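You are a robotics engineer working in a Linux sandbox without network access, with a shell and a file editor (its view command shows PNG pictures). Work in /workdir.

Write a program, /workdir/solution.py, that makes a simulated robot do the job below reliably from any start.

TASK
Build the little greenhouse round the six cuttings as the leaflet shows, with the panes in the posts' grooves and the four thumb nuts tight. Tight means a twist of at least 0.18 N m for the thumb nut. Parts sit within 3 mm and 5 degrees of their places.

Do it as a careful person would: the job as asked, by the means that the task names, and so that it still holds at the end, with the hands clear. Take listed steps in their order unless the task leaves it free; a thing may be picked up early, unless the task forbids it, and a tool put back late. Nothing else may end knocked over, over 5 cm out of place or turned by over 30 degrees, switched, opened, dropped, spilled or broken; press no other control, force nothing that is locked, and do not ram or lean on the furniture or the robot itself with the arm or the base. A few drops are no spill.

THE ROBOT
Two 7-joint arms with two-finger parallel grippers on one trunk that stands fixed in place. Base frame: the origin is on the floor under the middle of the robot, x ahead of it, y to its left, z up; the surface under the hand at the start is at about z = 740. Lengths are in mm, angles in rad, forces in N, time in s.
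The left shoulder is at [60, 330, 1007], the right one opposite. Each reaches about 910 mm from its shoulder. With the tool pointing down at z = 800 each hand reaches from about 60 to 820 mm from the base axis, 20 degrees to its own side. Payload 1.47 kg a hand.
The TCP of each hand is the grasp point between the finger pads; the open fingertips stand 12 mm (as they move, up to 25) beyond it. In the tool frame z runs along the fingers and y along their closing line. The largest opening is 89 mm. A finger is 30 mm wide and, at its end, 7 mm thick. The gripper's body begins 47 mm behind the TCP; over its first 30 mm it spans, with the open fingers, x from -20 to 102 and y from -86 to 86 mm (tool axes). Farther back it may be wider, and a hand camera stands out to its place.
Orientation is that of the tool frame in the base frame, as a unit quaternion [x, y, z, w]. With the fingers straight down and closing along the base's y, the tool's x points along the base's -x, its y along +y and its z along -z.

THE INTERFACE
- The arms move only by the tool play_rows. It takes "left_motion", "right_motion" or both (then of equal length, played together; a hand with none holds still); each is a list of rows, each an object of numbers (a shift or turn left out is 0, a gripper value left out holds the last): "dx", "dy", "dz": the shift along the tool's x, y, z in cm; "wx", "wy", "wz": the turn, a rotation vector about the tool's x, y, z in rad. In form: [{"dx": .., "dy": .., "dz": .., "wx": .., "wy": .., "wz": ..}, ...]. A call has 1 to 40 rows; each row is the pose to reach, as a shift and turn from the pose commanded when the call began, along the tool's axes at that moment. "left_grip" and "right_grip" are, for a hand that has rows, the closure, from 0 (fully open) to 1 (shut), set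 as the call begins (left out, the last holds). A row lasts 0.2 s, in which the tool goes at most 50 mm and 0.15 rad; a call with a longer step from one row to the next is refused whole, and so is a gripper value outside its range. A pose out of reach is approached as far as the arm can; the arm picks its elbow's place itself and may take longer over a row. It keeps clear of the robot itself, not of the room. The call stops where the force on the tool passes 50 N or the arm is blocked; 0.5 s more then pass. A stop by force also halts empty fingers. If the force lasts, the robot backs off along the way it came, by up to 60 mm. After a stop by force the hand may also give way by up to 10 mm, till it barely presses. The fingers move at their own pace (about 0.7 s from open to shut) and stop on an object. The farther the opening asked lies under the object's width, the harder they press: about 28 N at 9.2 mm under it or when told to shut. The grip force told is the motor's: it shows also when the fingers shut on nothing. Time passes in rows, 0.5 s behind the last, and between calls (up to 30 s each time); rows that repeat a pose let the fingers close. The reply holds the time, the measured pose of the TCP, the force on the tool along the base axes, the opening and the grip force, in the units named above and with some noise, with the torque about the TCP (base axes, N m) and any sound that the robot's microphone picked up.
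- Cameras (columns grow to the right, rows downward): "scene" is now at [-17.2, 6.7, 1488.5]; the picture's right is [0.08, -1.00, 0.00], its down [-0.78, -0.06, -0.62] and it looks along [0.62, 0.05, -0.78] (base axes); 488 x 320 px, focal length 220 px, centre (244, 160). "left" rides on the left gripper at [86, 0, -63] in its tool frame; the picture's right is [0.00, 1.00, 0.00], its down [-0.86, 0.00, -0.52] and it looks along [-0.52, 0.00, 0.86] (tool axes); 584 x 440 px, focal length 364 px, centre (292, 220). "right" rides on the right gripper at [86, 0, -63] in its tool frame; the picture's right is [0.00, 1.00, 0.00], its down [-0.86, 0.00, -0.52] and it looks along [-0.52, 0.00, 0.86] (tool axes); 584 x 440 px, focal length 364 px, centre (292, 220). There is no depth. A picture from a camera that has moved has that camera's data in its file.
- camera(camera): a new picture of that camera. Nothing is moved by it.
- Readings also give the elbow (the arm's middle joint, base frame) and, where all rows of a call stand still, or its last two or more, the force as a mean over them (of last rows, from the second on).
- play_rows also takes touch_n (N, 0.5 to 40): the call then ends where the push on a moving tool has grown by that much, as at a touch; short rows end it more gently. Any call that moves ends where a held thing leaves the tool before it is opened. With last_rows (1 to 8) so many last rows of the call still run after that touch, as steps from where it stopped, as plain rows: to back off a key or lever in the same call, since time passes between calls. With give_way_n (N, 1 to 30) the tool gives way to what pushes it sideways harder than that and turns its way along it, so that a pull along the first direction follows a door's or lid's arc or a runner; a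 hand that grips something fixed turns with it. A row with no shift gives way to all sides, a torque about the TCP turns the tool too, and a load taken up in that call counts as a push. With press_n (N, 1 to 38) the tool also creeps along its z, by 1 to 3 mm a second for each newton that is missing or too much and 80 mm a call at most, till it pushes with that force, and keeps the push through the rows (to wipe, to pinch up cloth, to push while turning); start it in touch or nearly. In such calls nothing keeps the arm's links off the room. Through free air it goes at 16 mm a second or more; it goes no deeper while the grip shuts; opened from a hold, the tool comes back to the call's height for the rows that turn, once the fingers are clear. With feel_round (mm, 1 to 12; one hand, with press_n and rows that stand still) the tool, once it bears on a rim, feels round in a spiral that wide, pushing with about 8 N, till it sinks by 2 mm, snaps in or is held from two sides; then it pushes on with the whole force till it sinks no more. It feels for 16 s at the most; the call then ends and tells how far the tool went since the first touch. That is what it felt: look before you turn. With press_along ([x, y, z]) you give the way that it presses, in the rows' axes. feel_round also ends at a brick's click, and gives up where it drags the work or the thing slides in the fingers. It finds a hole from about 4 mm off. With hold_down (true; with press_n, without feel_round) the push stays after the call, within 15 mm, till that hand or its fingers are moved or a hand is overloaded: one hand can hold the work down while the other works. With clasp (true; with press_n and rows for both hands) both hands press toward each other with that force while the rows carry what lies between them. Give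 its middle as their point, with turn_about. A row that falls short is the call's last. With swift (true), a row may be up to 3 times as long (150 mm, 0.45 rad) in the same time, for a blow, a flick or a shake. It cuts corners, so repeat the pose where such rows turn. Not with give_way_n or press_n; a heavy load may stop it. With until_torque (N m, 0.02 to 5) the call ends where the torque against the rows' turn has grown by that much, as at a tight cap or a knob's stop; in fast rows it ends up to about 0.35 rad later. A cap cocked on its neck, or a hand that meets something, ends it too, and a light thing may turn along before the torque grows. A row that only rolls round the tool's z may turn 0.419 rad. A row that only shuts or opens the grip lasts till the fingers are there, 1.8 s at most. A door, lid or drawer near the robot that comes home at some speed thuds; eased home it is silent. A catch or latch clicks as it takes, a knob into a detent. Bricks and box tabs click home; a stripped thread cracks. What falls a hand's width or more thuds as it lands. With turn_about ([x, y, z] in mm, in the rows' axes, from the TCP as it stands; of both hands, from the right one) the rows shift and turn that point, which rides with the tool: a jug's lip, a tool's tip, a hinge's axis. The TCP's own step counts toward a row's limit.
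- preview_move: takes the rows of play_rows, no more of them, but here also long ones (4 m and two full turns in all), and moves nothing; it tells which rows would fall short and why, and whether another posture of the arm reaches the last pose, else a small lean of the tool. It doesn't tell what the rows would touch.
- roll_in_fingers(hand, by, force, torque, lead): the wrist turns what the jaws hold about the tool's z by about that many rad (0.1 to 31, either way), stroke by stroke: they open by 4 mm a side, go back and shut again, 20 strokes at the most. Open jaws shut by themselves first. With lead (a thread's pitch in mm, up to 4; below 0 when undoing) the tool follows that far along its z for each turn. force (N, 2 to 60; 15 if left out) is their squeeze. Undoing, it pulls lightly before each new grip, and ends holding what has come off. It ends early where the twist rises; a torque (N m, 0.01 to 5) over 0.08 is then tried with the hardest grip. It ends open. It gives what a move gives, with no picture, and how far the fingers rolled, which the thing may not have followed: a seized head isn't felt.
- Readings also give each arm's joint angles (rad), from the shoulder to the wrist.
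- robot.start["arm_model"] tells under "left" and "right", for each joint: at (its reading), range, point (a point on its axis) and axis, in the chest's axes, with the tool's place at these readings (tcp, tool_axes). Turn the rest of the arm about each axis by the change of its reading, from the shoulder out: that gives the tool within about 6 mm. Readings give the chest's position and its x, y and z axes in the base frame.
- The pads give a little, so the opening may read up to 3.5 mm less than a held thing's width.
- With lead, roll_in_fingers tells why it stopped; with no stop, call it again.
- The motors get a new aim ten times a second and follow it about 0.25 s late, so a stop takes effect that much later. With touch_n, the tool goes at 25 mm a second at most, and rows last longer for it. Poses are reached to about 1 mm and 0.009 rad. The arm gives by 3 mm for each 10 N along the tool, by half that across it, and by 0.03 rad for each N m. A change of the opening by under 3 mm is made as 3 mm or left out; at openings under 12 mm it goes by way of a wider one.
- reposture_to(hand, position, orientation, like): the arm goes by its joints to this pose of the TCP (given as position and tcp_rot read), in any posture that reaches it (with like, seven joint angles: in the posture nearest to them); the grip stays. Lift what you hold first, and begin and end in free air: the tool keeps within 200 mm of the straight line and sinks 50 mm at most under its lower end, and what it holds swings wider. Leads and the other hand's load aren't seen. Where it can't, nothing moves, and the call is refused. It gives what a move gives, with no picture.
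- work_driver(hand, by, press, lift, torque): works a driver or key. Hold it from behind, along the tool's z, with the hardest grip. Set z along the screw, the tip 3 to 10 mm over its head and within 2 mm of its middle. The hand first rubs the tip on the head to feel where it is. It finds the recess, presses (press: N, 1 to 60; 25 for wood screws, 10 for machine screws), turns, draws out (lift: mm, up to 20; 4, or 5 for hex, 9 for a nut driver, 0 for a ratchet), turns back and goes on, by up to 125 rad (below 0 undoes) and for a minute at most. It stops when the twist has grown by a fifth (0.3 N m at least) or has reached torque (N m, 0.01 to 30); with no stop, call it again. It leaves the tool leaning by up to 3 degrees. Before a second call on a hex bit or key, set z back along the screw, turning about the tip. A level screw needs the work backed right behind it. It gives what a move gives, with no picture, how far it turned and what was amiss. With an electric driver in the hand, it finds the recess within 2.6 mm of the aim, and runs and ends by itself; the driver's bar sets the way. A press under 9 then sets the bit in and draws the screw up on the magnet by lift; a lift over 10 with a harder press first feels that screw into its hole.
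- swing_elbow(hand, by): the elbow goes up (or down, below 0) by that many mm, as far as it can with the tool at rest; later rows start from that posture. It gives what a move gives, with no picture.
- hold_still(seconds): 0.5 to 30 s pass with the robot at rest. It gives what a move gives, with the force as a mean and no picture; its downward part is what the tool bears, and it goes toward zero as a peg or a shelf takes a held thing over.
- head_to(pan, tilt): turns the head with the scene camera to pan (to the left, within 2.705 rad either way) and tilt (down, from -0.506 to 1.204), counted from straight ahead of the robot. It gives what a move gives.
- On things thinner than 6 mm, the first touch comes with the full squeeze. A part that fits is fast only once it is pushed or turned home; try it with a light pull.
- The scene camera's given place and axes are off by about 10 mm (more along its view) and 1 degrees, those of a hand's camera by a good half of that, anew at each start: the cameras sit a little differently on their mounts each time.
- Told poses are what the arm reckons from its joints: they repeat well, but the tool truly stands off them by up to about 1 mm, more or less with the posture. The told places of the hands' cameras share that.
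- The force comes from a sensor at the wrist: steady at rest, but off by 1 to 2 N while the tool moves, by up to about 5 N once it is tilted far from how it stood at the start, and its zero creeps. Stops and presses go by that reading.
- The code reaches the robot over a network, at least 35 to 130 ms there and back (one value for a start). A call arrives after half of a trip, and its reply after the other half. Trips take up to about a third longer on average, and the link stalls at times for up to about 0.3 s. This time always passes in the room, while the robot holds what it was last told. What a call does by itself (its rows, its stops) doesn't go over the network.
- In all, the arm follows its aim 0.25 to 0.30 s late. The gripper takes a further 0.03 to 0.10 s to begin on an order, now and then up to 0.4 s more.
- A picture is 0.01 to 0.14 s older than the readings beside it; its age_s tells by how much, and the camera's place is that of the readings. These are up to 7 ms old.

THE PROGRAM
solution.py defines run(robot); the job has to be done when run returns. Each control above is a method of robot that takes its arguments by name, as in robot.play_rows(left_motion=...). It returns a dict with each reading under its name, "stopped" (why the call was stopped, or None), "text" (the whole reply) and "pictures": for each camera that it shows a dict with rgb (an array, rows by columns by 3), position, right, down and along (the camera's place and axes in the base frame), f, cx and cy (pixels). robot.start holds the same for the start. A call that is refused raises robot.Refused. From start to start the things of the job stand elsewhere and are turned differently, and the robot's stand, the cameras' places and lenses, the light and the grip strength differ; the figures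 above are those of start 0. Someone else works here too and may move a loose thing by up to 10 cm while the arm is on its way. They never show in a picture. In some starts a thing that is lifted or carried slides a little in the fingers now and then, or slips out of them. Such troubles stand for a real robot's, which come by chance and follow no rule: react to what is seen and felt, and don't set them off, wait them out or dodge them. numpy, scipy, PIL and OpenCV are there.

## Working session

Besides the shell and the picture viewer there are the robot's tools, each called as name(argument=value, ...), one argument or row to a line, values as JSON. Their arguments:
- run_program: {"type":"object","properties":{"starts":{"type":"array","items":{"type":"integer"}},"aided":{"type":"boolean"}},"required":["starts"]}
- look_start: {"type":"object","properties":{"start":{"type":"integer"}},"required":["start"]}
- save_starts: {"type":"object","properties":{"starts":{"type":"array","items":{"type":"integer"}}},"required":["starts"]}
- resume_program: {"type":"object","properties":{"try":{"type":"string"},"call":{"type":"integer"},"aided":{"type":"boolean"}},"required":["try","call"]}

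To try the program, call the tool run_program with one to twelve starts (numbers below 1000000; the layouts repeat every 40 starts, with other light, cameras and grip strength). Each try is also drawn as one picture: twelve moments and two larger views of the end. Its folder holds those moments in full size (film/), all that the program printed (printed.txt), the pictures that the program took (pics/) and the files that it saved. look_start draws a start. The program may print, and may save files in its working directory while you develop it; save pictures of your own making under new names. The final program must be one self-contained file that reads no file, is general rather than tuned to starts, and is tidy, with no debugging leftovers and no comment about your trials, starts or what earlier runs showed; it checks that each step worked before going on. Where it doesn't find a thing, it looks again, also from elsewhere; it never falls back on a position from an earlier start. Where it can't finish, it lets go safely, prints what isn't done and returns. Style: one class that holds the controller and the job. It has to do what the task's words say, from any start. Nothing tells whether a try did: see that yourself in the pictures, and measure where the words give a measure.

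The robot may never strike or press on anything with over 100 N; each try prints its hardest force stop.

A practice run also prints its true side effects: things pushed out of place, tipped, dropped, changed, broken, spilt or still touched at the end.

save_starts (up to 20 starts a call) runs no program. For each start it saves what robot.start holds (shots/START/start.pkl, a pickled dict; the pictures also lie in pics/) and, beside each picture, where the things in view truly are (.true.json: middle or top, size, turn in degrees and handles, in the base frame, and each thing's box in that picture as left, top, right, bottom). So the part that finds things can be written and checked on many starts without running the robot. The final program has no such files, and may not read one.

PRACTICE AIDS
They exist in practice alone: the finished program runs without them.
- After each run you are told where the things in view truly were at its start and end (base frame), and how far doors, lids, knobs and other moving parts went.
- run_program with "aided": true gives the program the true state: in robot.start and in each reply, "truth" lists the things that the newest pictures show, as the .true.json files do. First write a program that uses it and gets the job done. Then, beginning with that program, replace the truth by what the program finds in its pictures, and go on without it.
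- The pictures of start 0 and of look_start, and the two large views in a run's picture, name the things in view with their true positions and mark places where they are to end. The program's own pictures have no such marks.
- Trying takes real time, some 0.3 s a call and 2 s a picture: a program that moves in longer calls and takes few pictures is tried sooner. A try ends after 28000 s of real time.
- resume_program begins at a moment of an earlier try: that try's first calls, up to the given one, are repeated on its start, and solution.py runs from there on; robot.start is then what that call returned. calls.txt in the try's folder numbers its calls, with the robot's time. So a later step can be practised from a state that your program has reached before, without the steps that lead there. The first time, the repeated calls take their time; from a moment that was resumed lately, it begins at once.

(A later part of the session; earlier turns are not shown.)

```bash
cd /workdir; wc -l src/*.py; cat src/e_job.py | head -620
```

```text
   252 src/a_geo.py
   337 src/b_parts.py
   492 src/c_sight.py
  1158 src/e_job.py
   182 src/z_dev.py
  2421 total

# ---------------------------------------------------------------- the controller and the job

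class Setback(Exception):
    """A step didn't work out."""


def new_part(sort, pose, seat=None):
    return SimpleNamespace(kind=sort, pose=pose, seat=seat, lost=False, parked=0, in_hand=None, width=None)


def board_goal(pose, cost):
    return SimpleNamespace(pose=pose, seat=None, above=LIFT, cost=cost)


class Greenhouse:
    """Moves the arms, keeps track of the parts and builds the greenhouse."""

    def __init__(self, robot):
        self.robot = robot
        self.now = robot.start
        self.mount = {hand: at() for hand in SIDES}
        self.balance = {hand: 1.0 for hand in SIDES}
        self.opening = {hand: OPEN for hand in SIDES}
        self.held = {hand: None for hand in SIDES}
        self.base = self.base_home = self.board = None
        self.keep_free = solid()
        self.parts = []
        self.holders = []
        self.failed = {hand: [] for hand in SIDES}
        self.upset = False
        self.fixtures = solid((250, 1200, -1500, 1500, 0, 955))
        self.random = np.random.default_rng(0)

    # ------------------------------------------------------------ where things are

    def tcp(self, hand):
        T = at(*self.now[hand + '_position'])
        T[:3, :3] = Rotation.from_quat(self.now[hand + '_tcp_rot']).as_matrix()
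        return T

    def roll(self, hand):
        return SIDES[hand] * np.degrees(self.now[hand + '_joint angles'][6])

    def winding(self, hand):
        """How far the upper arm has turned round itself; the farther, the sooner the shoulder meets its limit."""
        return abs(np.degrees(self.now[hand + '_joint angles'][2]))

    def pose(self, part):
        return part.pose if part.seat is None else self.base @ part.seat

    def loose(self, sort):
        return [part for part in self.parts if part.kind is sort and part.seat is None]

    def free_seats(self, sort):
        return [seat for seat in sort.seats if not any(part.seat is seat for part in self.parts)]

    def solids(self, *but, opaque=False):
        """The parts, apart from those named and those in a hand."""
        but += tuple(self.held.values())
        return joined(*[moved(self.pose(part), part.kind.solid) for part in self.parts
                        if not any(part is other for other in but) and not (opaque and part.kind in PANES)])

    def obstacles(self, *but, squeeze=0.0):
        base = solid() if self.base is None else moved(self.base, BASE.solid)
        return joined(self.fixtures, base, shrunk(self.solids(*but), squeeze))

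    def blockers(self, *but):
        """What may hide a part from a camera."""
        return joined(moved(self.base, BASE.solid), self.solids(*but, opaque=True))

    def body(self, hand):
        """The gripper with what it holds, in the tool's frame."""
        part = self.held[hand]
        if part is None:
            return gripper(self.opening[hand])
        return joined(gripper(part.width), moved(part.in_hand, part.kind.solid))

    # ------------------------------------------------------------ moving

    def call(self, control, **arguments):
        """Uses one of the robot's controls and keeps its readings."""
        try:
            reply = getattr(self.robot, control)(**arguments)
        except self.robot.Refused as why:
            raise Setback(f'{control} was refused: {why}') from why
        if control != 'camera':
            self.now = reply
        return reply

    def play(self, hand, poses, start=None, opening=None, **options):
        """Takes the tool through the poses; returns why it was stopped, or None."""
        if opening is not None:
            self.opening[hand] = opening
            options[hand + '_grip'] = float(np.clip(1 - opening / OPEN, 0, 1))
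        poses, start, stopped = list(poses), self.tcp(hand) if start is None else start, None
        while poses and not stopped:
            back, rows = inv(start), []
            while poses and len(rows) < 40 and (not rows or norm(turn_of(back @ poses[0])) < 2.6):
                start = poses.pop(0)
                values = np.r_[carry(back, start[:3, 3]) / 10, turn_of(back @ start)]
                rows.append(dict(zip(('dx', 'dy', 'dz', 'wx', 'wy', 'wz'), values.tolist())))
            stopped = self.call('play_rows', **{hand + '_motion': rows}, **options)['stopped']
        part = self.held[hand]
        if part is not None and ('left the tool' in (stopped or '') or self.now[hand + '_grip_width'] < part.width - 8):
            self.held[hand], part.pose, part.lost = None, self.tcp(hand) @ part.in_hand, True
            log('SLIP', part.kind.name, part.pose[:3, 3], 'since', self.now['clock'] - DEV.t_shut, 'from', DEV.p_shut)  #D
            raise Setback(f'a {part.kind.name} slipped out')
        return stopped

    def shift(self, hand, way, stride=20.0, start=None, **options):
        """Moves the tool in a straight line without turning it."""
        start = self.tcp(hand) if start is None else start
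        count = int(np.ceil(norm(way) / stride))
        return self.play(hand, [at(*(np.multiply(way, k / count))) @ start for k in range(1, count + 1)], start, **options)

    def nudge(self, hand, now, goal, point, stride=10.0, **options):
        """Brings a point of the tool's frame nearest to its place at the goal, in the arm's own whole steps."""
        first, last = (Rotation.from_matrix(T[:3, :3]).as_euler('ZYX', degrees=True) for T in (now, goal))
        turns = np.round(2 * wrap(last - first)) / 2

        def pose(share, way):
            return step(now[:3, 3] + share * way, Rotation.from_euler('ZYX', first + share * turns, degrees=True).as_rotvec())

        way = np.round(carry(goal, point) - carry(pose(1, np.zeros(3)), point))
        count = int(np.ceil(max(norm(way) / stride, norm(turns) / 4)))
        return self.play(hand, [pose(min(1, (k + 1) / count), way) for k in range(count + 1)], now, **options) if count else None

    def set_fingers(self, hand, opening):
        self.play(hand, [self.tcp(hand)] * 2, opening=opening)
        return self.now[hand + '_grip_width']

    def harm(self, hand, poses, things):
        """How much would come of it if the held part slipped out along these poses of the tool."""
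        part = self.held[hand]
        poses = poses @ part.in_hand
        middles, lowest = poses[:, :2, 3] + part.kind.top / 2 * poses[:, :2, 2], bottoms(poses, part.kind.solid)
        reach, tops = extents(things)[:, :2] + 10, things[:, 0, 2] + extents(things)[:, 2]
        below = (abs(middles[:, None] - things[:, 0, :2]) < reach).all(2) & (tops < lowest[:, None] + 5)
        floors = np.where(below, tops, TABLE_Z).max(1)
        brink = np.exp(-np.maximum(middles[:, 0] - self.board[0][0], -40) / 50)
        return (0.3 + 3 * brink + (lowest - floors) / 40 * (1 + 8 * brink) + 2 * (floors > BOARD_Z + 1)).sum()

    def low_ways(self, hand, start, goal, things, tight):
        """The straight way and ways that keep the held part just above whatever it passes, the most harmless first."""
        body, direct = self.body(hand), glide(hand, start, goal, 26, 6.5, self.roll(hand))
        ways = [(self.harm(hand, direct, things), [])]
        low, high = np.sort([start[:2, 3], goal[:2, 3]], axis=0) + [(-60, -60), (150, 60)]
        for k in range(40):
            via = direct[self.random.integers(len(direct))].copy()
            via[:2, 3] = self.random.uniform(low, high) if k else via[:2, 3]
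            line = np.concatenate([[start], glide(hand, start, via, 25, 6, self.roll(hand)), glide(hand, via, goal, 25, 6, None)])
            line[1:-1, 2, 3] += BOARD_Z + 16 - bottoms(line[1:-1], body)
            todo = np.arange(1, len(line) - 1)
            for _ in range(24):
                todo = todo[tight(line[todo])] if len(todo) else todo
                line[todo, 2, 3] += 10
            index = np.arange(len(line))
            line[:, 2, 3] = (line[:, 2, 3] - 50 * np.maximum(abs(index - index[:, None]) - 1, 0)).max(1)
            line = [start, *line, goal]
            rows = np.concatenate([np.linspace(A, B, 1 + int(apart(A, B) / 26), endpoint=False) for A, B in zip(line, line[1:])])
            ways.append((self.harm(hand, rows, things), line[1:-1]))
        return [way for _, way in sorted(ways, key=lambda way: way[0])]

    def route(self, hand, start, goal):
        """Poses that lead to the goal within reach and clear of everything, or None."""
        body, things, empty = self.body(hand), self.obstacles(), self.held[hand] is None
        room = [gap(moved(T, body), things) for T in (start, goal)]
        spare_now, bend_now, _ = np.ravel(arm_state(hand, start))

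        def tight(poses):
            need = np.minimum(*[min(0.6 * clear, clear - 1) + 0.15 * norm(poses[:, :2, 3] - T[:2, 3], axis=1)
                                for T, clear in zip((start, goal), room)])
            return gaps(moved(poses, body), things, 15).reshape(len(poses), -1).min(1) < np.minimum(need, 14)

        def passable(poses):
            spare, bend, _ = arm_state(hand, poses)
            return spare.min() >= min(1, spare_now - 1) and bend.min() >= min(15, bend_now - 3) and not tight(poses).any()

        def ways():
            if empty or apart(start, goal) < 130:
                yield []
            if not empty:
                yield from self.low_ways(hand, start, goal, things, tight)
            for height, lean in itertools.product([*range(820, 1000, 22), 1040, 1100], (False, True)):
                yield [raised(hand, T, height, lean) for T in (start, goal)]
            for lean in (False, True) * 60:
                height = self.random.uniform(850, 1130)
                yield [raised(hand, T, height - self.random.uniform(0, 60), lean, *self.random.uniform((0, -80), (120, 80)))
                       for T in (start, goal)]

        for way in ways():
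            stations = [start, *way, goal]
            legs = [(A, B, self.roll(hand) if i < 2 else None)
                    for i, (A, B) in enumerate(zip(stations, stations[1:])) if B is goal or not np.allclose(A, B)]
            if passable(np.concatenate([glide(hand, A, B, 8, 2.5, roll) for A, B, roll in legs])):
                legs = [glide(hand, A, B, *((45, 7.5) if empty else (26, 6.5)), roll) for A, B, roll in legs]
                empty or self.dev_route(hand, start, goal, way, np.concatenate(legs), things)  #D
                return [T for leg in legs for T in [*leg, *leg[-1:]][:None if len(leg) > 2 else -1]] + [goal]
        return None

    def travel(self, hand, goal, opening=None):
        """Takes the tool to the goal round whatever is in the way, with the other hand aside."""
        self.rest(*(other for other in SIDES if other != hand))
        if self.held[hand] is None and self.winding(hand) > 55 and apart(self.tcp(hand), goal) > 70:
            self.rest(hand)
        self.go(hand, goal, opening)

    def headroom(self, hand):
        """How far the hand has to rise straight up for its part to be free of the board, rods, grooves and pockets."""
        part, things = self.held[hand], self.obstacles()
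        if part is None:
            return 0
        body = moved(self.tcp(hand) @ part.in_hand, shrunk(part.kind.solid, 1.5))
        return next((z for z in range(0, 190, 3) if gap(moved([at(z=z - 12), at(z=z)], body), things) > 0), LIFT)

    def go(self, hand, goal, opening=None):
        if opening is not None and opening > self.opening[hand] and gap(moved(self.tcp(hand), gripper(opening)), self.obstacles()) < 2:
            self.go(hand, goal)
            return self.set_fingers(hand, opening)
        if opening is not None:
            self.opening[hand] = opening
        rise = self.headroom(hand)
        poses = self.route(hand, at(z=rise) @ self.tcp(hand), goal)
        if poses is None and self.tcp(hand)[2, 3] < 1000 and reaches(hand, goal):
            rise += 60
            poses = self.route(hand, at(z=rise) @ self.tcp(hand), goal)
        stopped = 'no clear way' if poses is None else self.shift(hand, rise * UP, 5) or self.play(hand, poses, opening=opening)
        if apart(self.tcp(hand), goal) > 10 or norm(turn_of(inv(goal) @ self.tcp(hand))) > 0.06:
            self.failed[hand].append((goal, 8))
            log('  short', goal[:3, 3], goal[:3, 2], goal[:3, 0], np.ravel(arm_state(hand, goal)), (inv(goal) @ self.tcp(hand))[:3, 3], np.degrees(turn_of(inv(goal) @ self.tcp(hand))), np.degrees(self.now[hand + '_joint angles']), self.now['text'][:200].replace('\n', ' '))  #D
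            if poses:
                passed = int(np.argmin([apart(T, self.tcp(hand)) for T in poses]))
                self.play(hand, glide(hand, self.tcp(hand), poses[max(0, passed - 2)], 20, 4, self.roll(hand)))
            raise Setback(f'the {hand} hand did not arrive ({stopped or "out of reach"})')

    def rest(self, *hands):
        """Puts hands aside, out of the other's way and of the scene camera's view, and unwinds their shoulders."""
        for hand in hands:
            home = at(330, 500 * SIDES[hand], 1080) @ DOWN
            if apart(self.tcp(hand), home) > 20:
                self.go(hand, home)
            if self.winding(hand) > 20:
                log('  unwind', hand, np.degrees(self.now[hand + '_joint angles']))  #D
                self.call('reposture_to', hand=hand, position=self.now[hand + '_position'],
                          orientation=self.now[hand + '_tcp_rot'], like=REST_POSTURE)

    # ------------------------------------------------------------ looking

    def snap(self, hand):
        """A picture from the hand's camera; its tool is the most exact reading of the tool's pose."""
        view = make_view(self.call('camera', camera=hand)['pictures'][hand], self.mount[hand], self.balance[hand])
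        view.tool = view.told @ inv(LENS)
        view.fingers = moved(view.tool, fingers(self.now[hand + '_grip_width']))
        self.dev_view(hand, view)  #D
        return view

    def viewpoint(self, hand, point, distance, turn, slant):
        """A pose of the tool from which its camera sees the point, leaning no more than it must; or None.

        With no slant the camera looks straight down; with the camera's own slant the fingers do.
        """
        toward, things = at(*point) @ rot('z', bearing(point - SHOULDERS[hand])), self.obstacles()
        for tilt in (0, 10, -10, 20, -20, 30, 40):
            T = toward @ rot('y', -tilt) @ rot('z', turn) @ rot('y', slant) @ at(z=distance) @ NADIR @ inv(LENS)
            if reaches(hand, [T, T @ at(z=10)]) and gap(moved(T, gripper(OPEN)), things) > 15:
                return T
        return None

    def look(self, hand, point, distance, turns=(0,), slant=0.0):
        """Pictures of the point with the camera turned these ways, as far as the hand gets there."""
        views = []
        for turn in turns:
< truncated lines 280-377 >
...lour else 3):
                places = (colour_guesses(views, sort, low, high, self.alike(sort), floors) if sort.colour else
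                          [middle_of(sort, T) for _, T in fallen_guesses(views, sort, low, high, self.alike(sort))])
                places = [place for place in places if all(norm(place - other) > 25 for other in seen)
                          and gap(moved(at(*place), solid(block(1, 1, 0, 1))), self.fixtures) > -4]
                if not places:
                    break
                seen.append(places[0])
                self.study(sort, places[0])

    def study(self, sort, place):
        """Looks closely for a missing part near the place that may lie any way."""
        views = self.look_round(place, 300 if sort in (*PANES, ROOF) else 230)
        self.dev_study(sort, place, views)  #D
        if len(views) >= 2:
            known, blockers = self.alike(sort), self.blockers()
            T, support, like = (fit_tumbled(views, sort, place, known, blockers, self.random) if sort.colour else
                                fit_fallen(views, sort, place, known, blockers))
            log('  study', sort.name, len(views), place - self.base[:3, 3], support, like)  #D
            if support > 0.3 and like > 0.2:
                self.add(sort, levelled(T, BOARD_Z) if tilt_of(T) < 4 and abs(T[2, 3] - BOARD_Z) < 3 else T)

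    def find_missing(self, views=()):
        """Searches the whole board for missing parts, from nearer if these views don't show them."""
        order = (ROOF, POST, LONG_PANE, SHORT_PANE, POT, NUT)
        low, high = self.board[0] - 45, self.board[1] + 95
        low[1] -= 50
        if views:
            self.find(order, views, low, high)
        if any(map(self.missing, order)):
            spots = [(x, y) for x in (-150, -10) for y in (70, 240, 410)] + [(150, 410), (150, 260)]
            spots = spots + self.random.uniform(-30, 30, 2)
            self.find(order, self.scan('left', 320, spots) + self.scan('right', 320, spots), low, high, FLOORS)

    def find_lost(self):
        """Looks for each part that was not where it was thought to be, first round about that place."""
        self.dev_refind()  #D
        for part in [part for part in self.parts if part.lost]:
            self.parts = [other for other in self.parts if other is not part]
            place = np.r_[part.pose[:2, 3], BOARD_Z + 20]
            views = self.look_round(place, 340)
            self.dev_study(part.kind, place, views)  #D
            self.find_at_seats(part.kind, views, place)
            self.find([part.kind], views, place[:2] - 170, place[:2] + 170, FLOORS)
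            if self.missing(part.kind):
                self.find_missing()

    def find_at_seats(self, sort, views, place):
        """Adds a missing part that has come to rest in or just over a seat near the place."""
        for seat in self.free_seats(sort):
            goal = self.base @ seat
            near = seeing(views, carry(goal, sort.top * UP))
            if near and norm(goal[:2, 3] - place[:2]) < 40 and self.missing(sort):
                T, support = fit_seated(near, sort, goal, self.solids(opaque=True))
                log('  at seat', sort.name, support, (inv(goal) @ T)[:3, 3], np.degrees(turn_of(inv(goal) @ T)))  #D
                if support > sort.enough:
                    self.parts.append(new_part(sort, T, seat if sort is not NUT and sits(inv(goal) @ T) else None))

    def measure_part(self, part, views):
        """Refines the pose of a loose part that should be in view."""
        upright = tilt_of(part.pose) < 3
        slack = (4, 4, 0.5, 0.5, 0.2, 5) if upright else (3, 3, 3, 4, 4, 4)
        edges = part.kind.edges if upright else part.kind.fallen
        T, support = fit(views, edges, part.pose, slack, self.blockers(part), (12, 8, 5, 3, 2))
        last = fit(views[-1:], edges, T, slack, self.blockers(part), (3,))[1]
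        log('  measure', part.kind.name, support, last, (T - part.pose)[:3, 3], self.dev_error(part.kind, T))  #D
        self.dev_draw('measure', views[-1], [(edges, T)])  #D
        if min(support, last) < 0.22 or apart(T, part.pose) > 8:
            part.lost = True
            raise Setback(f'a {part.kind.name} is not where it was')
        part.pose = T

    def measure_grip(self, hand, view, slack=None):
        """Refines where the held part sits in the fingers."""
        part = self.held[hand]
        T, support = fit_held(view, part.kind, part.in_hand, slack or part.kind.play)
        log('  grip', part.kind.name, support, (T @ inv(part.in_hand))[:3, 3], np.degrees(turn_of(T @ inv(part.in_hand))))  #D
        part.in_hand = T

    def measure_pane(self, hand, near):
        """Holds the pane over bare board on its way to that pose of the tool, and refines where it sits in the fingers."""
        part, things, here = self.held[hand], self.obstacles(), (self.tcp(hand) - near)[:3, 3]
        moves = np.array([*itertools.product(*[range(-300, 301, 20)] * 2, (0, -50, -100), (0, 30, -30, 60, -60))])
        detours = norm(moves[:, :3] - here, axis=1) + 1.3 * norm(moves[:, :3], axis=1) + 2 * abs(moves[:, 3])
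        for x, y, z, turn in moves[np.argsort(detours)[:6000]]:
            T = at(x, y, z) @ about(near[:3, 3], rot('z', turn)) @ near
            eye, (corners, out) = (T @ LENS)[:3, 3], pane_end(T, part.kind, part.in_hand)
            rays = np.vstack([corners + way * out for way in np.arange(-8, 15, 4)]) - eye
            spots = eye + rays * (BOARD_Z + 1 - eye[2]) / rays[:, 2:]
            if ((spots[:, :2] > self.board[0] + 10).all() and (spots[:, :2] < self.board[1] - 10).all()
                    and not hidden(eye, spots + 10 * UP, things, 9).any()
                    and reaches(hand, T) and gap(moved(T, self.body(hand)), things) > 8):
                self.travel(hand, T)
                view = self.snap(hand)
                self.measure_grip(hand, view)
                T, support = fit_pane_end(view, part.kind, part.in_hand)
                log('  end', x, y, z, turn, support, (T @ inv(part.in_hand))[:3, 3], np.degrees(turn_of(T @ inv(part.in_hand)))[1])  #D
                part.in_hand = T if support > 0.5 else part.in_hand
                return

    def base_edges(self):
        """The edges of the base and of the parts on it."""
        return np.vstack([BASE.edges] + [carried(part.seat, part.kind.edges)[::3] for part in self.parts if part.seat is not None])

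    def shows_base(self, views, hand, near=None):
        """Refines the base's pose if the views show it."""
        blockers = joined(shrunk(self.solids(opaque=True), 2.5), self.in_view(hand, views))
        T, support = fit(views, self.base_edges(), self.base if near is None else near, (4, 4, 1, 0.1, 0.1, 1.5), blockers)
        log('  base', support, (T - self.base)[:3, 3], T[:3, 3], swing_twist(T)[1])  #D
        if support > 0.2:
            self.base = T
        return support > 0.2

    def measure_base(self, views, hand):
        if not self.shows_base(views, hand):
            raise Setback('the base is not where it was')

    def in_view(self, hand, views):
        """The held part as it stands in the last view."""
        part = self.held[hand]
        return solid() if part is None or part.kind in PANES else moved(views[-1].tool @ part.in_hand, part.kind.solid)

    def measure_seat(self, hand, goal, views):
        """The held part's place, as exactly as the views show the rod or the grooves that it has to meet."""
        sort, before = self.held[hand].kind, self.base
        if sort is ROOF:
            return goal
        self.measure_base(views, hand)
        goal = levelled(self.base @ inv(before) @ goal, goal[2, 3])
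        if sort is NUT:
            tip = at(*goal[:2, 3], self.base[2, 3] + ROD_TIP)
            T, support = fit(views, ROD_EDGES, tip, (1, 1, 0.3, 0.1, 0.1, 0.1), self.in_view(hand, views), (4, 3, 2))
            log('  rod', support, (T - tip)[:3, 3])  #D
            return at(*(T - tip)[:2, 3]) @ goal
        if sort in PANES:
            ends = []
            for side in (1, -1):
                end = carry(goal, (side * (sort.solid[0, 4, 0] + 1), 0, sort.top))
                post = min((self.base @ seat for seat in POST.seats), key=lambda T: norm(T[:3, 3] - end))
                T, support = fit(views, POST.edges, post, (0.7, 0.7, 0.3, 0.2, 0.2, 2), solid(), (3, 2))
                ends.append(min(carry(T, GROOVES), key=lambda groove: norm(groove - end)))
                log('  groove', support, ends[-1] - end)  #D
            return at(*np.mean(ends, 0)[:2], goal[2, 3]) @ rot('z', bearing(ends[0] - ends[1]))
        return goal

    # ------------------------------------------------------------ choosing grips

    def opening_for(self, part, way):
        spare = 22 if tilt_of(part.pose) > 3 else 24 if part.kind in PANES else 13
        return min(OPEN, way.span + spare)

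    def room_to_take(self, hand, part, way, others):
        """The least clearance while the hand comes at the part, shuts and lifts it."""
        T, wide = part.pose @ way.tool, gripper(self.opening_for(part, way))
        things = joined(others, moved(part.pose, part.kind.solid))
        room = gap(moved(T, wide), things, 8)
        if room < 1 or not reaches(hand, [T @ at(z=-BACK_OFF), at(z=LIFT) @ T]):
            return 0
        return min(room, gap(moved([T @ at(z=-k * BACK_OFF / 3) for k in (1, 2, 3)], wide), things, 8),
                   gap(moved([T, at(z=LIFT / 2) @ T, at(z=LIFT) @ T], gripper(way.width)), others, 8))

    def room_to_put(self, hand, way, goal, things):
        """The least clearance while the hand lowers the part, lets go and backs off."""
        T = goal.pose @ inv(way.in_hand)
        above = at(z=goal.above) @ T
        if not reaches(hand, [above, T @ at(z=-BACK_OFF)]):
            return 0
        loose = gripper(way.width + RELEASE)
        room = gap(moved(T, loose), things, 8)
        if room < 1:
            return 0
        return min(room, gap(moved([T @ at(z=-k * BACK_OFF / 3) for k in (1, 2, 3)], loose), things, 8),
                   gap(moved([at(z=k * goal.above / 4) @ T for k in (1, 2, 3, 4)], gripper(way.width)), things, 8))

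    def plan(self, part, goals, limit, squeeze=0.0, pose=None):
        """The easiest hand, grip and goal by which the part gets to one of the goals, or None.

        With a squeeze the hand may come that much nearer to the other parts than it should.
        With a pose the plan is made as if the part lay there.
        """
        if not goals:
            return None
        others, best = self.obstacles(part, squeeze=squeeze), None
        part = part if pose is None else new_part(part.kind, pose)
        ways = [way for way in part.kind.grips if (way.square or part.kind in PANES or tilt_of(part.pose) < 45)
                and not (way.rough and goals[0].seat is not None)]
        tools, costs = part.pose @ np.array([way.tool for way in ways]), np.array([way.cost for way in ways])
        poses, more = np.array([goal.pose for goal in goals]), np.array([goal.cost for goal in goals])
        options = [(cost, hand, way) for hand in SIDES for cost, way in zip(costs + self.effort(hand, tools), ways)]
        for cost, hand, way in sorted(options, key=lambda option: option[0]):
            if cost + more.min() >= limit:
                break
            room = self.room_to_take(hand, part, way, others)
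            totals = cost + self.effort(hand, poses @ inv(way.in_hand)) + more + 3 / room if room >= 1 else []
            for k in np.argsort(totals)[:40]:
                other = self.room_to_put(hand, way, goals[k], others) if totals[k] + 0.4 < limit else 0
                if other >= 1 and totals[k] + 3 / other < limit:
                    limit = totals[k] + 3 / other
                    best = SimpleNamespace(cost=limit, part=part, hand=hand, way=way, goal=goals[k])
        return best

    def mishaps(self, hand, poses):
        """For each pose, the weight of the hand's failures in poses like it."""
        costs = np.zeros(len(poses))
        for T, weight in self.failed[hand]:
            alike = np.einsum('ij,nij->n', T[:3, :3], poses[:, :3, :3]) > 1 + 2 * np.cos(np.radians(4 * weight))
            costs += weight * (alike & (norm(poses[:, :3, 3] - T[:3, 3], axis=1) < 20 * weight))
        return costs

    def effort(self, hand, poses):
        return strain(hand, poses) + self.mishaps(hand, poses)

    def seat_goals(self, sort, seats):
        return [SimpleNamespace(pose=levelled(self.base, BOARD_Z) @ seat @ rot('z', turn), seat=seat, above=sort.above, cost=0.0)
                for seat in seats for turn in sort.turns]

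    def holder_goals(self, pane):
        return [board_goal(T @ rot('z', turn), 0.0) for T in self.holders for turn in (0, 180)
                if gap(moved(T, pane.kind.solid), self.solids(pane)) > 20]

    def parking_goals(self, part):
        """Free spots on the board near the part from which a hand takes it easily to its seat."""
        low, high = self.board
        lying = tilt_of(part.pose) > 45 and part.kind in (POT, POST)
        radius = 50 if lying else norm(part.kind.solid[:, 4, :2], axis=1).max()
        hx, hy = (55, radius) if part.kind in PANES else (radius, radius)
        spots = np.array([(x, y, BOARD_Z) for x in np.arange(low[0] + hx + 8, high[0] - hx, 15)
                          for y in np.arange(low[1] + hy + 8, high[1] - hy - 8, 15)])
        columns = solid(*[block(hx, hy, BOARD_Z + 3, BOARD_Z + 200, x, y) for x, y, _ in spots])
        things = joined(self.obstacles(part), shrunk(self.keep_free, -18))
        room = gaps(columns, things[(things[:, 0, 2] + extents(things)[:, 2]) > BOARD_Z + 3], 45)
        seats = [(self.base @ seat)[:3, 3] for seat in self.free_seats(part.kind)]
        hand = min(SIDES, key=lambda hand: min(norm(seat - SHOULDERS[hand]) for seat in seats))
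        far = norm((spots - SHOULDERS[hand])[:, :2], axis=1)
        costs = norm(spots - part.pose[:3, 3], axis=1) / 300 + ((45 - room) / 20) ** 2 + np.maximum(0, far - 650) / 10
        chosen = []
        for k in np.argsort(costs):
            if room[k] > 8 and len(chosen) < 6 and all(norm(spots[k] - spots[other]) > 50 for other in chosen):
                chosen.append(k)
        if part.kind in PANES:
            return self.holder_goals(part) + [
                board_goal(at(*spots[k]) @ rot('z', turn) @ at(y=np.sign(tilt) * 47) @ rot('x', tilt), costs[k] + 15)
                for k in chosen for turn in (90, -90) for tilt in (25, -25, 50, -50)]
        stands = [(at(), 0)] + (part.kind.stands if tilt_of(part.pose) > 35 else [])
        goals = []
        for k in chosen:
            places = [at(*spots[k]) @ rot('z', turn) for turn in range(0, 360, 30)]
            upright = [board_goal(T @ stand, costs[k] + cost) for T in places for stand, cost in stands]
            goals += upright
            for T in [T @ part.kind.lying for T in places] if lying and k in chosen[:4] else []:
```

```bash
cd /workdir; sed -n 278,380p src/e_job.py
```

```text
                    views.append(self.snap(hand))
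            except Setback:
                pass
        return views

    def look_round(self, point, distance):
        """Pictures of the point from all sides, by the hand that gets round it best."""
        turns = (-130, -60, 0, 60, 130)
        hands = sorted(SIDES, key=lambda hand: norm(point - SHOULDERS[hand]))
        hand = min(hands, key=lambda hand: max(1, sum(self.viewpoint(hand, point, distance, turn, SLANT) is None
                                                      for turn in turns)))
        return self.look(hand, point, distance, turns, SLANT)

    def spot(self):
        """The base's rough place, from the scene camera."""
        self.rest(*SIDES)
        for pan, tilt in ((0, 0.85), (0.3, 0.8), (-0.3, 0.8), (0, 0.65), (0, 1.0)):
            self.call('head_to', pan=pan, tilt=tilt)
            yield from spot_base(make_view(self.call('camera', camera='scene')['pictures']['scene'], at()))

    def sight_base(self, views, near):
        """The base's pose and its support, from anywhere round a rough place."""
        top = BASE.edges if self.free_seats(ROOF) else carried(ROOF.seats[0], ROOF.edges)
        T = top_guesses(views, top, near[:2, 3] - 230, near[:2, 3] + 230, range(-12, 13, 2), 2.0, 1)[0]
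        return fit(views, top, T, (20, 20, 20, 3, 3, 3), solid())

    def calibrate(self, hand):
        """Finds how the hand's camera sits on its mount, and with that the base; returns the pictures."""
        for rough in self.spot() if self.base is None else [self.base] * 2:
            views = self.look(hand, carry(rough, BASE_TOP * UP), 400, (0, -100, -50, 50, 100))
            sightings = [(view, *self.sight_base([view], rough)) for view in views]
            sightings = [(view, T) for view, T, support in sightings if support > 0.3]
            if len(sightings) >= 3:
                mount, base, scatter = solve_mount(*zip(*sightings))
                log('calibrate', hand, len(sightings), scatter, base[:3, 3])  #D
                if scatter < 2.5:
                    self.mount[hand], self.base = mount, levelled(base, BOARD_Z)
                    for view in views:
                        view.pose = view.told @ mount
                    self.balance[hand] = white_balance(views, self.base)
                    views[0].image *= self.balance[hand]
                    return views[:1]
        raise Setback('the base was not found')

    def scan(self, hand, distance, spots):
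        return [view for x, y in spots
                for view in self.look(hand, carry(self.base_home, (x, y * SIDES[hand], BASE_TOP)), distance)]

    def survey(self):
        """Finds the base, the board, the leaflet and all the parts."""
        views = []
        for hand in SIDES:
            views += self.calibrate(hand)
            self.base_home = self.base
            views += self.scan(hand, 400, ((-110, 40), (-90, 230), (-90, 430), (110, 430), (110, 230)))
        low, high, leaflet = survey_board(views, self.base)
        self.board, self.fixtures = (low, high), joined(leaflet, furniture(low, high))
        log('board', low - self.base[:2, 3], high - self.base[:2, 3], carry(inv(self.base), leaflet[0, 0] - leaflet[0, 1] * 74 - leaflet[0, 3] * 107.5), leaflet[0, 4, 1])  #D
        self.find_missing(views)
        for pane in self.loose(SHORT_PANE) + self.loose(LONG_PANE):
            holders = [block(8, 10, 0, HOLDER_TOP + 3, side * pane.kind.solid[0, 4, 0] * 2 / 3) for side in (1, -1)]
            self.fixtures = joined(self.fixtures, moved(pane.pose, solid(*holders)))
            self.holders.append(levelled(pane.pose, BOARD_Z))

    def missing(self, sort):
        return len(sort.seats) - sum(part.kind is sort for part in self.parts)

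    def add(self, sort, T):
        """Takes a sighting for a missing part if nothing else is known to be there."""
        middle = moved(T, solid(block(1, 1, sort.top / 2, sort.top / 2)))
        twins = [moved(self.pose(part), part.kind.solid[:2]) for part in self.parts if part.kind.colour == sort.colour]
        clear = gap(middle, joined(*twins)) > 3 and gap(middle, self.obstacles()) > -4
        self.missing(sort) and log('  add', sort.name, clear, T[:3, 3] - self.base[:3, 3], tilt_of(T), self.dev_error(sort, T))  #D
        if self.missing(sort) and clear:
            self.parts.append(new_part(sort, T))

    def alike(self, sort):
        """The known things that could be taken for that sort: those of its colour, or else all with straight edges."""
        if sort.colour:
            return joined(*[moved(self.pose(part), sort.solid) for part in self.parts if part.kind is sort])
        bodies = [moved(self.pose(part), part.kind.solid[:2]) for part in self.parts]
        return joined(self.fixtures[:1], moved(self.base, BASE.solid[:1]), *bodies)

    def find(self, sorts, views, low, high, floors=(0,)):
        """Adds the missing parts that the views show between low and high; looks closer at tumbled ones."""
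        for sort in [sort for sort in sorts if self.missing(sort) and not (sort in PANES and self.holders)]:
            for T, support in standing(views, sort, low, high, self.alike(sort), self.blockers(), len(floors) > 1):
                on_board = (T[:2, 3] > self.board[0] + 3).all() and (T[:2, 3] < self.board[1] - 3).all()
                support > 0.25 and self.missing(sort) and log('  standing', sort.name, support, on_board)  #D
                if support > sort.enough and (on_board or sort not in (POT, NUT)):
                    self.add(sort, T)
        for sort in sorts:
            seen = []
            while self.missing(sort) and len(seen) < (6 if sort.colour else 3):
                places = (colour_guesses(views, sort, low, high, self.alike(sort), floors) if sort.colour else
                          [middle_of(sort, T) for _, T in fallen_guesses(views, sort, low, high, self.alike(sort))])
                places = [place for place in places if all(norm(place - other) > 25 for other in seen)
                          and gap(moved(at(*place), solid(block(1, 1, 0, 1))), self.fixtures) > -4]
                if not places:
                    break
                seen.append(places[0])
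                self.study(sort, places[0])
```

```bash
cd /workdir; sed -n 620,900p src/e_job.py
```

```text
            for T in [T @ part.kind.lying for T in places] if lying and k in chosen[:4] else []:
                later = self.plan(part, upright, 24, pose=T)
                goals += [board_goal(T @ rot('z', side), later.cost + 2) for side in range(0, 360, 90) if later]
        return goals

    def rod_of(self, nut):
        """The seat, in a list, of the rod on which the nut stands."""
        return [seat for seat in self.free_seats(NUT) if apart(self.base @ seat, nut.pose) < 14
                and norm((self.base @ seat - nut.pose)[:2, 3]) < 4]

    def next_move(self, parts, seats):
        """The easiest move of a part to a seat, or else to a spot from which it can be taken better."""
        best = None
        for part in parts:
            if part.kind is NUT and self.rod_of(part):
                return self.plan(part, self.seat_goals(NUT, self.rod_of(part)), 50)
            if seats and (tilt_of(part.pose) < 6 or part.kind is ROOF):
                limit = best.cost if best else 9 if part.kind in (POT, POST, NUT) and not part.parked else 50
                best = self.plan(part, self.seat_goals(part.kind, seats), limit) or best
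        for squeeze in (0, 2, 4):
            for part in parts if best is None else []:
                goals = self.parking_goals(part) if part.parked < 4 and not (squeeze and part.kind in PANES) else []
                best = self.plan(part, goals, best.cost if best else 60, squeeze) or best
        best and log('move', best.part.kind.name, best.hand, 'seat' if best.goal.seat is not None else 'park %.0f' % tilt_of(best.goal.pose), 'lean', best.way.lean, best.cost, best.way.cost, best.part.pose[:3, 3] - self.base[:3, 3], tilt_of(best.part.pose), best.goal.pose[:3, 3] - self.base[:3, 3])  #D
        return best

    # ------------------------------------------------------------ taking and putting

    def take(self, hand, part, way):
        """Comes at the part under the camera's eye and grips it."""
        near, views = part.pose @ way.tool @ at(z=-BACK_OFF), []
        if part.kind is NUT:
            views = self.look_from(hand, [near @ rot('z', turn) for turn in (90, -90, 60, -60)], 1)
        if part.kind in PANES:
            views = self.look_from(hand, [near @ at(y=side) for side in (50, -50)], 1)
        self.travel(hand, near, self.opening_for(part, way))
        views.append(self.snap(hand))
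        self.measure_part(part, views)
        self.nudge(hand, views[-1].tool, part.pose @ way.tool @ at(z=10 - BACK_OFF), np.zeros(3))
        blocked = self.nudge(hand, self.tcp(hand), part.pose @ way.tool, np.zeros(3), 5, touch_n=5)
        views.append(self.snap(hand))
        self.measure_part(part, views)
        off = (inv(views[-1].tool) @ part.pose @ way.tool)[:3, 3]
        self.failed[hand].append((views[-1].tool, 2))
        if blocked and off[2] > 5:
            raise Setback(f'the hand met something on its way to a {part.kind.name}')
        if blocked or norm(off) > 0.8:
            self.nudge(hand, views[-1].tool, part.pose @ way.tool @ at(z=-off[2] - 1 if blocked else 0), np.zeros(3), 2)
        width = self.set_fingers(hand, 0)
        log('  shut', width, off, 'BLOCKED' if blocked else '', self.now[hand + '_wrist_force'])  #D
        if not way.width - 4 < width < way.width + (3 if way.square else 12):
            part.lost = True
            raise Setback(f'a {part.kind.name} was not gripped')
        self.failed[hand].pop()
        view = self.snap(hand)
        off = (inv(view.tool) @ part.pose @ way.tool)[:3, 3]
        self.held[hand], part.in_hand, part.width = part, at(off[0], 0, off[2]) @ way.in_hand, way.width
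        if part.kind is NUT:
            self.measure_grip(hand, view, (2, 0.5, 0.01, 0.01, 0.01, 0.01))
        DEV.t_shut, DEV.p_shut = self.now['clock'], part.pose[:3, 3].copy()  #D

    def let_go(self, hand):
        """Opens the fingers a little and draws the hand back."""
        part, self.held[hand] = self.held[hand], None
        part.pose = self.tcp(hand) @ part.in_hand
        self.set_fingers(hand, part.width + RELEASE)
        self.back_off(hand)

    def back_off(self, hand):
        self.shift(hand, -BACK_OFF * self.tcp(hand)[:3, 2], 12)

    def height(self, hand, goal):
        """How far the held part is above its place."""
        return (self.tcp(hand) @ self.held[hand].in_hand)[2, 3] - goal[2, 3]

    def line_up(self, hand, view, goal, height):
        """Brings the held part to a height over its place; tells how far off it was sideways."""
        part = self.held[hand]
        if part.kind is NUT:
            goal = at(*goal[:3, 3]) @ rot('z', swing_twist(view.tool @ part.in_hand)[1])
        off = inv(goal) @ view.tool @ part.in_hand
        log('  off', off[:3, 3], np.degrees(turn_of(off)))  #D
        self.dev_draw('hover', view, [(part.kind.edges, view.tool @ part.in_hand), (BASE.edges, self.base)] + [(p.kind.edges, self.pose(p)) for p in self.parts if p.seat is not None and p.kind in (POST, ROOF)])  #D
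        self.nudge(hand, view.tool, at(z=height) @ goal @ inv(part.in_hand), part.in_hand[:3, 3], 8)
        return abs(off[:2, 3]).max()

    def park(self, hand, goal):
        """Sets the held part down on the board, or a pane between its holders."""
        part = self.held[hand]
        slot = part.kind in PANES and tilt_of(goal) < 5
        entry = HOLDER_TOP + 4 if slot else 6
        self.travel(hand, at(z=entry + 10) @ goal @ inv(part.in_hand))
        for probe in PROBES:
            view = self.snap(hand)
            if part.kind not in PANES:
                self.measure_grip(hand, view)
            self.line_up(hand, view, goal @ at(*probe), entry + 4)
            self.shift(hand, -(entry + 10) * UP, 2, touch_n=3)
            log('  parked', self.height(hand, goal))  #D
            if not slot or self.height(hand, goal) < 15:
                break
            self.shift(hand, 5 * UP)
        self.let_go(hand)
        part.pose, part.parked = levelled(part.pose, BOARD_Z) if tilt_of(goal) < 45 else goal, part.parked + 1
        if part.kind is POST or part.kind in PANES:
            part.lost = self.upset = True
        else:
            self.measure_part(part, [self.snap(hand)])

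    def set_aside(self, hand):
        """Parks the held part with the grip that the hand has on it."""
        part = self.held[hand]
        part.pose, things = self.tcp(hand) @ part.in_hand, self.obstacles()
        goals = self.parking_goals(part)
        costs = [goal.cost + strain(hand, goal.pose @ inv(part.in_hand))[0] for goal in goals]
        for k in np.argsort(costs)[:300]:
            if self.room_to_put(hand, part, goals[k], things) >= 1:
                return self.park(hand, goals[k].pose)
        raise Setback(f'there is no place to set a {part.kind.name} down')

    def enter(self, hand, goal):
        """Tries to start the held part into its seat; draws back if it meets a rim."""
        sort, start = self.held[hand].kind, self.height(hand, goal)
        stopped = self.shift(hand, (sort.entry - sort.entered - 1.5 - start) * UP, 1.5, touch_n=3)
        depth = sort.entry - self.height(hand, goal)
        log('  enter', stopped, depth, self.now[hand + '_wrist_force'])  #D
        if not stopped or depth >= sort.entered - 1:
            return True
        self.shift(hand, np.round(max(depth + sort.hover, 4)) * UP, 3)
        return False

    def feel_in(self, hand, goal):
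        """Lowers a pane into its grooves in small steps, since a firm push on one end would turn it in the fingers.

        If an end meets its post, the pane is drawn back and that end is told, as 0 or 1.
        """
        part, free = self.held[hand], self.call('hold_still', seconds=0.5)
        while self.height(hand, goal) > part.kind.entry - part.kind.entered:
            self.play(hand, [at(z=-2) @ self.tcp(hand)] * 4)
            force, torque = (np.subtract(self.now[hand + name], free[hand + name]) for name in ('_wrist_force', '_wrist_torque'))
            if force[2] > 1.3:
                torque = 1000 * torque - np.cross(self.tcp(hand)[:3, :3] @ part.in_hand[:3, 3], force)
                depth = part.kind.entry - self.height(hand, goal)
                log('  enter blocked', depth, force, 'at', -torque @ goal[:3, 1] / force[2])  #D
                self.shift(hand, np.round(max(depth + part.kind.hover, 5)) * UP, 3)
                return int(torque @ goal[:3, 1] > 0)
        log('  enter free')  #D
        return None

    def press(self, hand, goal, radius=0, rock=0):
        """Presses the held part down lightly while moving and rocking it round; tells how far above its place it ends."""
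        start = self.tcp(hand)
        places = [at(radius * x, radius * y) @ about(start[:3, 3], step((0, 0, 0), np.radians(rock) * np.array([-y, x, x * y])))
                  @ start for x, y in (ROUND if radius or rock else [(0, 0)] * 3) for _ in range(2)]
        self.play(hand, places, start, press_n=2.5, press_along=(-start[2, :3]).tolist())
        log('  press', radius, rock, self.height(hand, goal), (self.tcp(hand) - start)[:3, 3], self.now[hand + '_wrist_force'])  #D
        return self.height(hand, goal)

    def look_from(self, hand, poses, count=9, opening=None):
        """Pictures from the first few of these poses of the tool that are within reach and clear."""
        views = []
        for T in poses:
            within = reaches(hand, T) and self.mishaps(hand, T[None])[0] < 8
            if within and len(views) < count and gap(moved(T, self.body(hand)), self.obstacles()) > 4:
                self.travel(hand, T, opening)
                views.append(self.snap(hand))
        return views

    def aim(self, hand, goal, views, probe):
        """Lines the held part up just over its seat, off it by the probe; returns the seat as last seen."""
        sort = self.held[hand].kind
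        for look in range(4):
            views[3:] = [self.snap(hand)]
            if sort not in PANES:
                self.measure_grip(hand, views[-1])
            goal = self.measure_seat(hand, goal, views)
            if self.line_up(hand, views[-1], goal @ probe, sort.entry + sort.hover) < 0.8 and look:
                break
        return goal

    def insert(self, hand, goal):
        """Starts the held part into its seat, or brings a nut over its rod; returns the seat as last seen."""
        part = self.held[hand]
        above = at(z=part.kind.above) @ goal @ inv(part.in_hand)
        views = self.look_from(hand, [above @ rot('z', turn) for turn in (90, -90, 60, -60)], int(part.kind is NUT))
        self.travel(hand, above)
        for probe in PROBES:
            goal = self.aim(hand, goal, views, at(*probe))
            if part.kind is NUT or self.enter(hand, goal):
                return goal
        raise Setback(f'a {part.kind.name} does not go into its seat')

    def insert_pane(self, hand, goal, views):
        """Starts the held pane into its grooves; each try is aimed where the touches so far leave the best chance."""
        part = self.held[hand]
        half, above = part.kind.solid[0, 4, 0], at(z=part.kind.above) @ goal @ inv(part.in_hand)
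        for doubt in (1.8, 2.5, 3.5):
            if sees_end(half, part.in_hand):
                self.measure_pane(hand, above)
            self.travel(hand, at(z=part.kind.above) @ goal @ inv(part.in_hand))
            errors = self.random.normal(0, (doubt, 0.8, 0.8), (5000, 3))
            for _ in range(4):
                along, first, second = max(PANE_PROBES, key=lambda probe: clears(errors + probe).all(0).sum())
                log('  probe', along, first, second, len(errors))  #D
                goal = self.aim(hand, goal, views, step((along, (first + second) / 2, 0), (first - second) / (2 * half) * UP))
                end = self.feel_in(hand, goal)
                if end is None:
                    return goal
                errors = errors[~clears(errors + self.random.normal((along, first, second), 0.3, errors.shape))[end]]
        raise Setback(f'a {part.kind.name} does not go into its grooves')

    def settle(self, hand, goal):
        """Works the held part down until it sits, or a nut until it stands on its thread.

        A part that has slid in the fingers may seem to stop a little short; the picture afterwards decides.
        """
        sort = self.held[hand].kind
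        low, force = (8.0, 4) if sort is NUT else (2.3, 9)
        for attempt, (radius, rock) in enumerate(JIGGLES):
            if radius or rock:
                self.press(hand, goal, *((max(radius, 1), 0) if sort is NUT else (radius, rock)))
            if attempt == 0 or self.height(hand, goal) > low:
                stopped = self.shift(hand, -(self.height(hand, goal) + 4) * UP, 4, touch_n=force)
                log('  touched', stopped, self.height(hand, goal), self.now[hand + '_wrist_force'])  #D
            if self.press(hand, goal) >= low and attempt == 1 and sort not in PANES:
                self.measure_grip(hand, self.snap(hand))
            if self.height(hand, goal) < low:
                return
        if self.height(hand, goal) > (10.5 if sort is NUT else 12):
            raise Setback(f'a {sort.name} does not go home')

    def tighten(self, hand, goal):
        """Rolls the nut that stands on its rod down until it is tight, and leaves it."""
        part, self.held[hand] = self.held[hand], None
        part.lost = True
        for _ in range(6):
            stopped = self.call('roll_in_fingers', hand=hand, by=25, lead=1, torque=NUT_TORQUE)['stopped'] or ''
            part.pose = self.tcp(hand) @ part.in_hand
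            height = part.pose[2, 3] - goal[2, 3]
            log('  rolled', stopped, height, self.now[hand + '_grip_width'], self.now['text'][-25:].split()[-1])  #D
            if stopped or height < -3:
                break
        self.set_fingers(hand, part.width + 10)
        self.back_off(hand)
        if 'torque' not in stopped:
            raise Setback(f'a thumb nut is not tight ({stopped})')
        part.lost = False

    def confirm(self, hand, part, seat):
        """Checks in pictures that the part which the hand has just left sits in its seat; a pane shows that from aside."""
        sort, above = part.kind, at(z=15) @ self.tcp(hand)
        views = self.look_from(hand, [above @ at(y=side) for side in (60, -60)]) if sort in PANES else [self.snap(hand)]
        for turn in (70, -70, None):
            if sort is not ROOF:
                self.shows_base(views, hand)
            goal = self.base @ seat
            T, support = fit_seated(views, sort, goal, self.solids(part, opaque=True))
            off = inv(goal) @ T
            views and self.dev_draw('done', views[-1], [(sort.edges, T)])  #D
            log('  confirm', sort.name, support, off[:3, 3], np.degrees(turn_of(off)), self.dev_error(sort, T))  #D
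            if support > (0.35 if sort in PANES else 0.25) and sits(off):
                part.seat = seat
                return
            views += self.look_from(hand, [above @ rot('z', turn)]) if turn else []
        part.pose, part.lost = T, support < 0.35
        raise Setback(f'a {sort.name} does not sit')

    def carry_out(self, move):
        hand, part, goal, seat = move.hand, move.part, move.goal.pose, move.goal.seat
        if part.kind in (*PANES, ROOF) and seat is not None:
            before, above = self.base, at(z=part.kind.above) @ goal @ inv(move.way.in_hand)
            shifts = ((-40, 0, -60), (30, 0, -40), (0, 0, -20)) if part.kind is ROOF else ((0, 60, 0), (0, -60, 0))
            views = self.look_from(hand, [above @ at(*shift) for shift in shifts], opening=OPEN)
            if views:
                self.measure_base(views, hand)
            goal = levelled(self.base @ inv(before) @ goal, goal[2, 3])
        self.take(hand, part, move.way)
        if not (part.kind is NUT and self.rod_of(part)):
            if seat is None:
                return self.park(hand, goal)
            goal = self.insert_pane(hand, goal, views) if part.kind in PANES else self.insert(hand, goal)
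```

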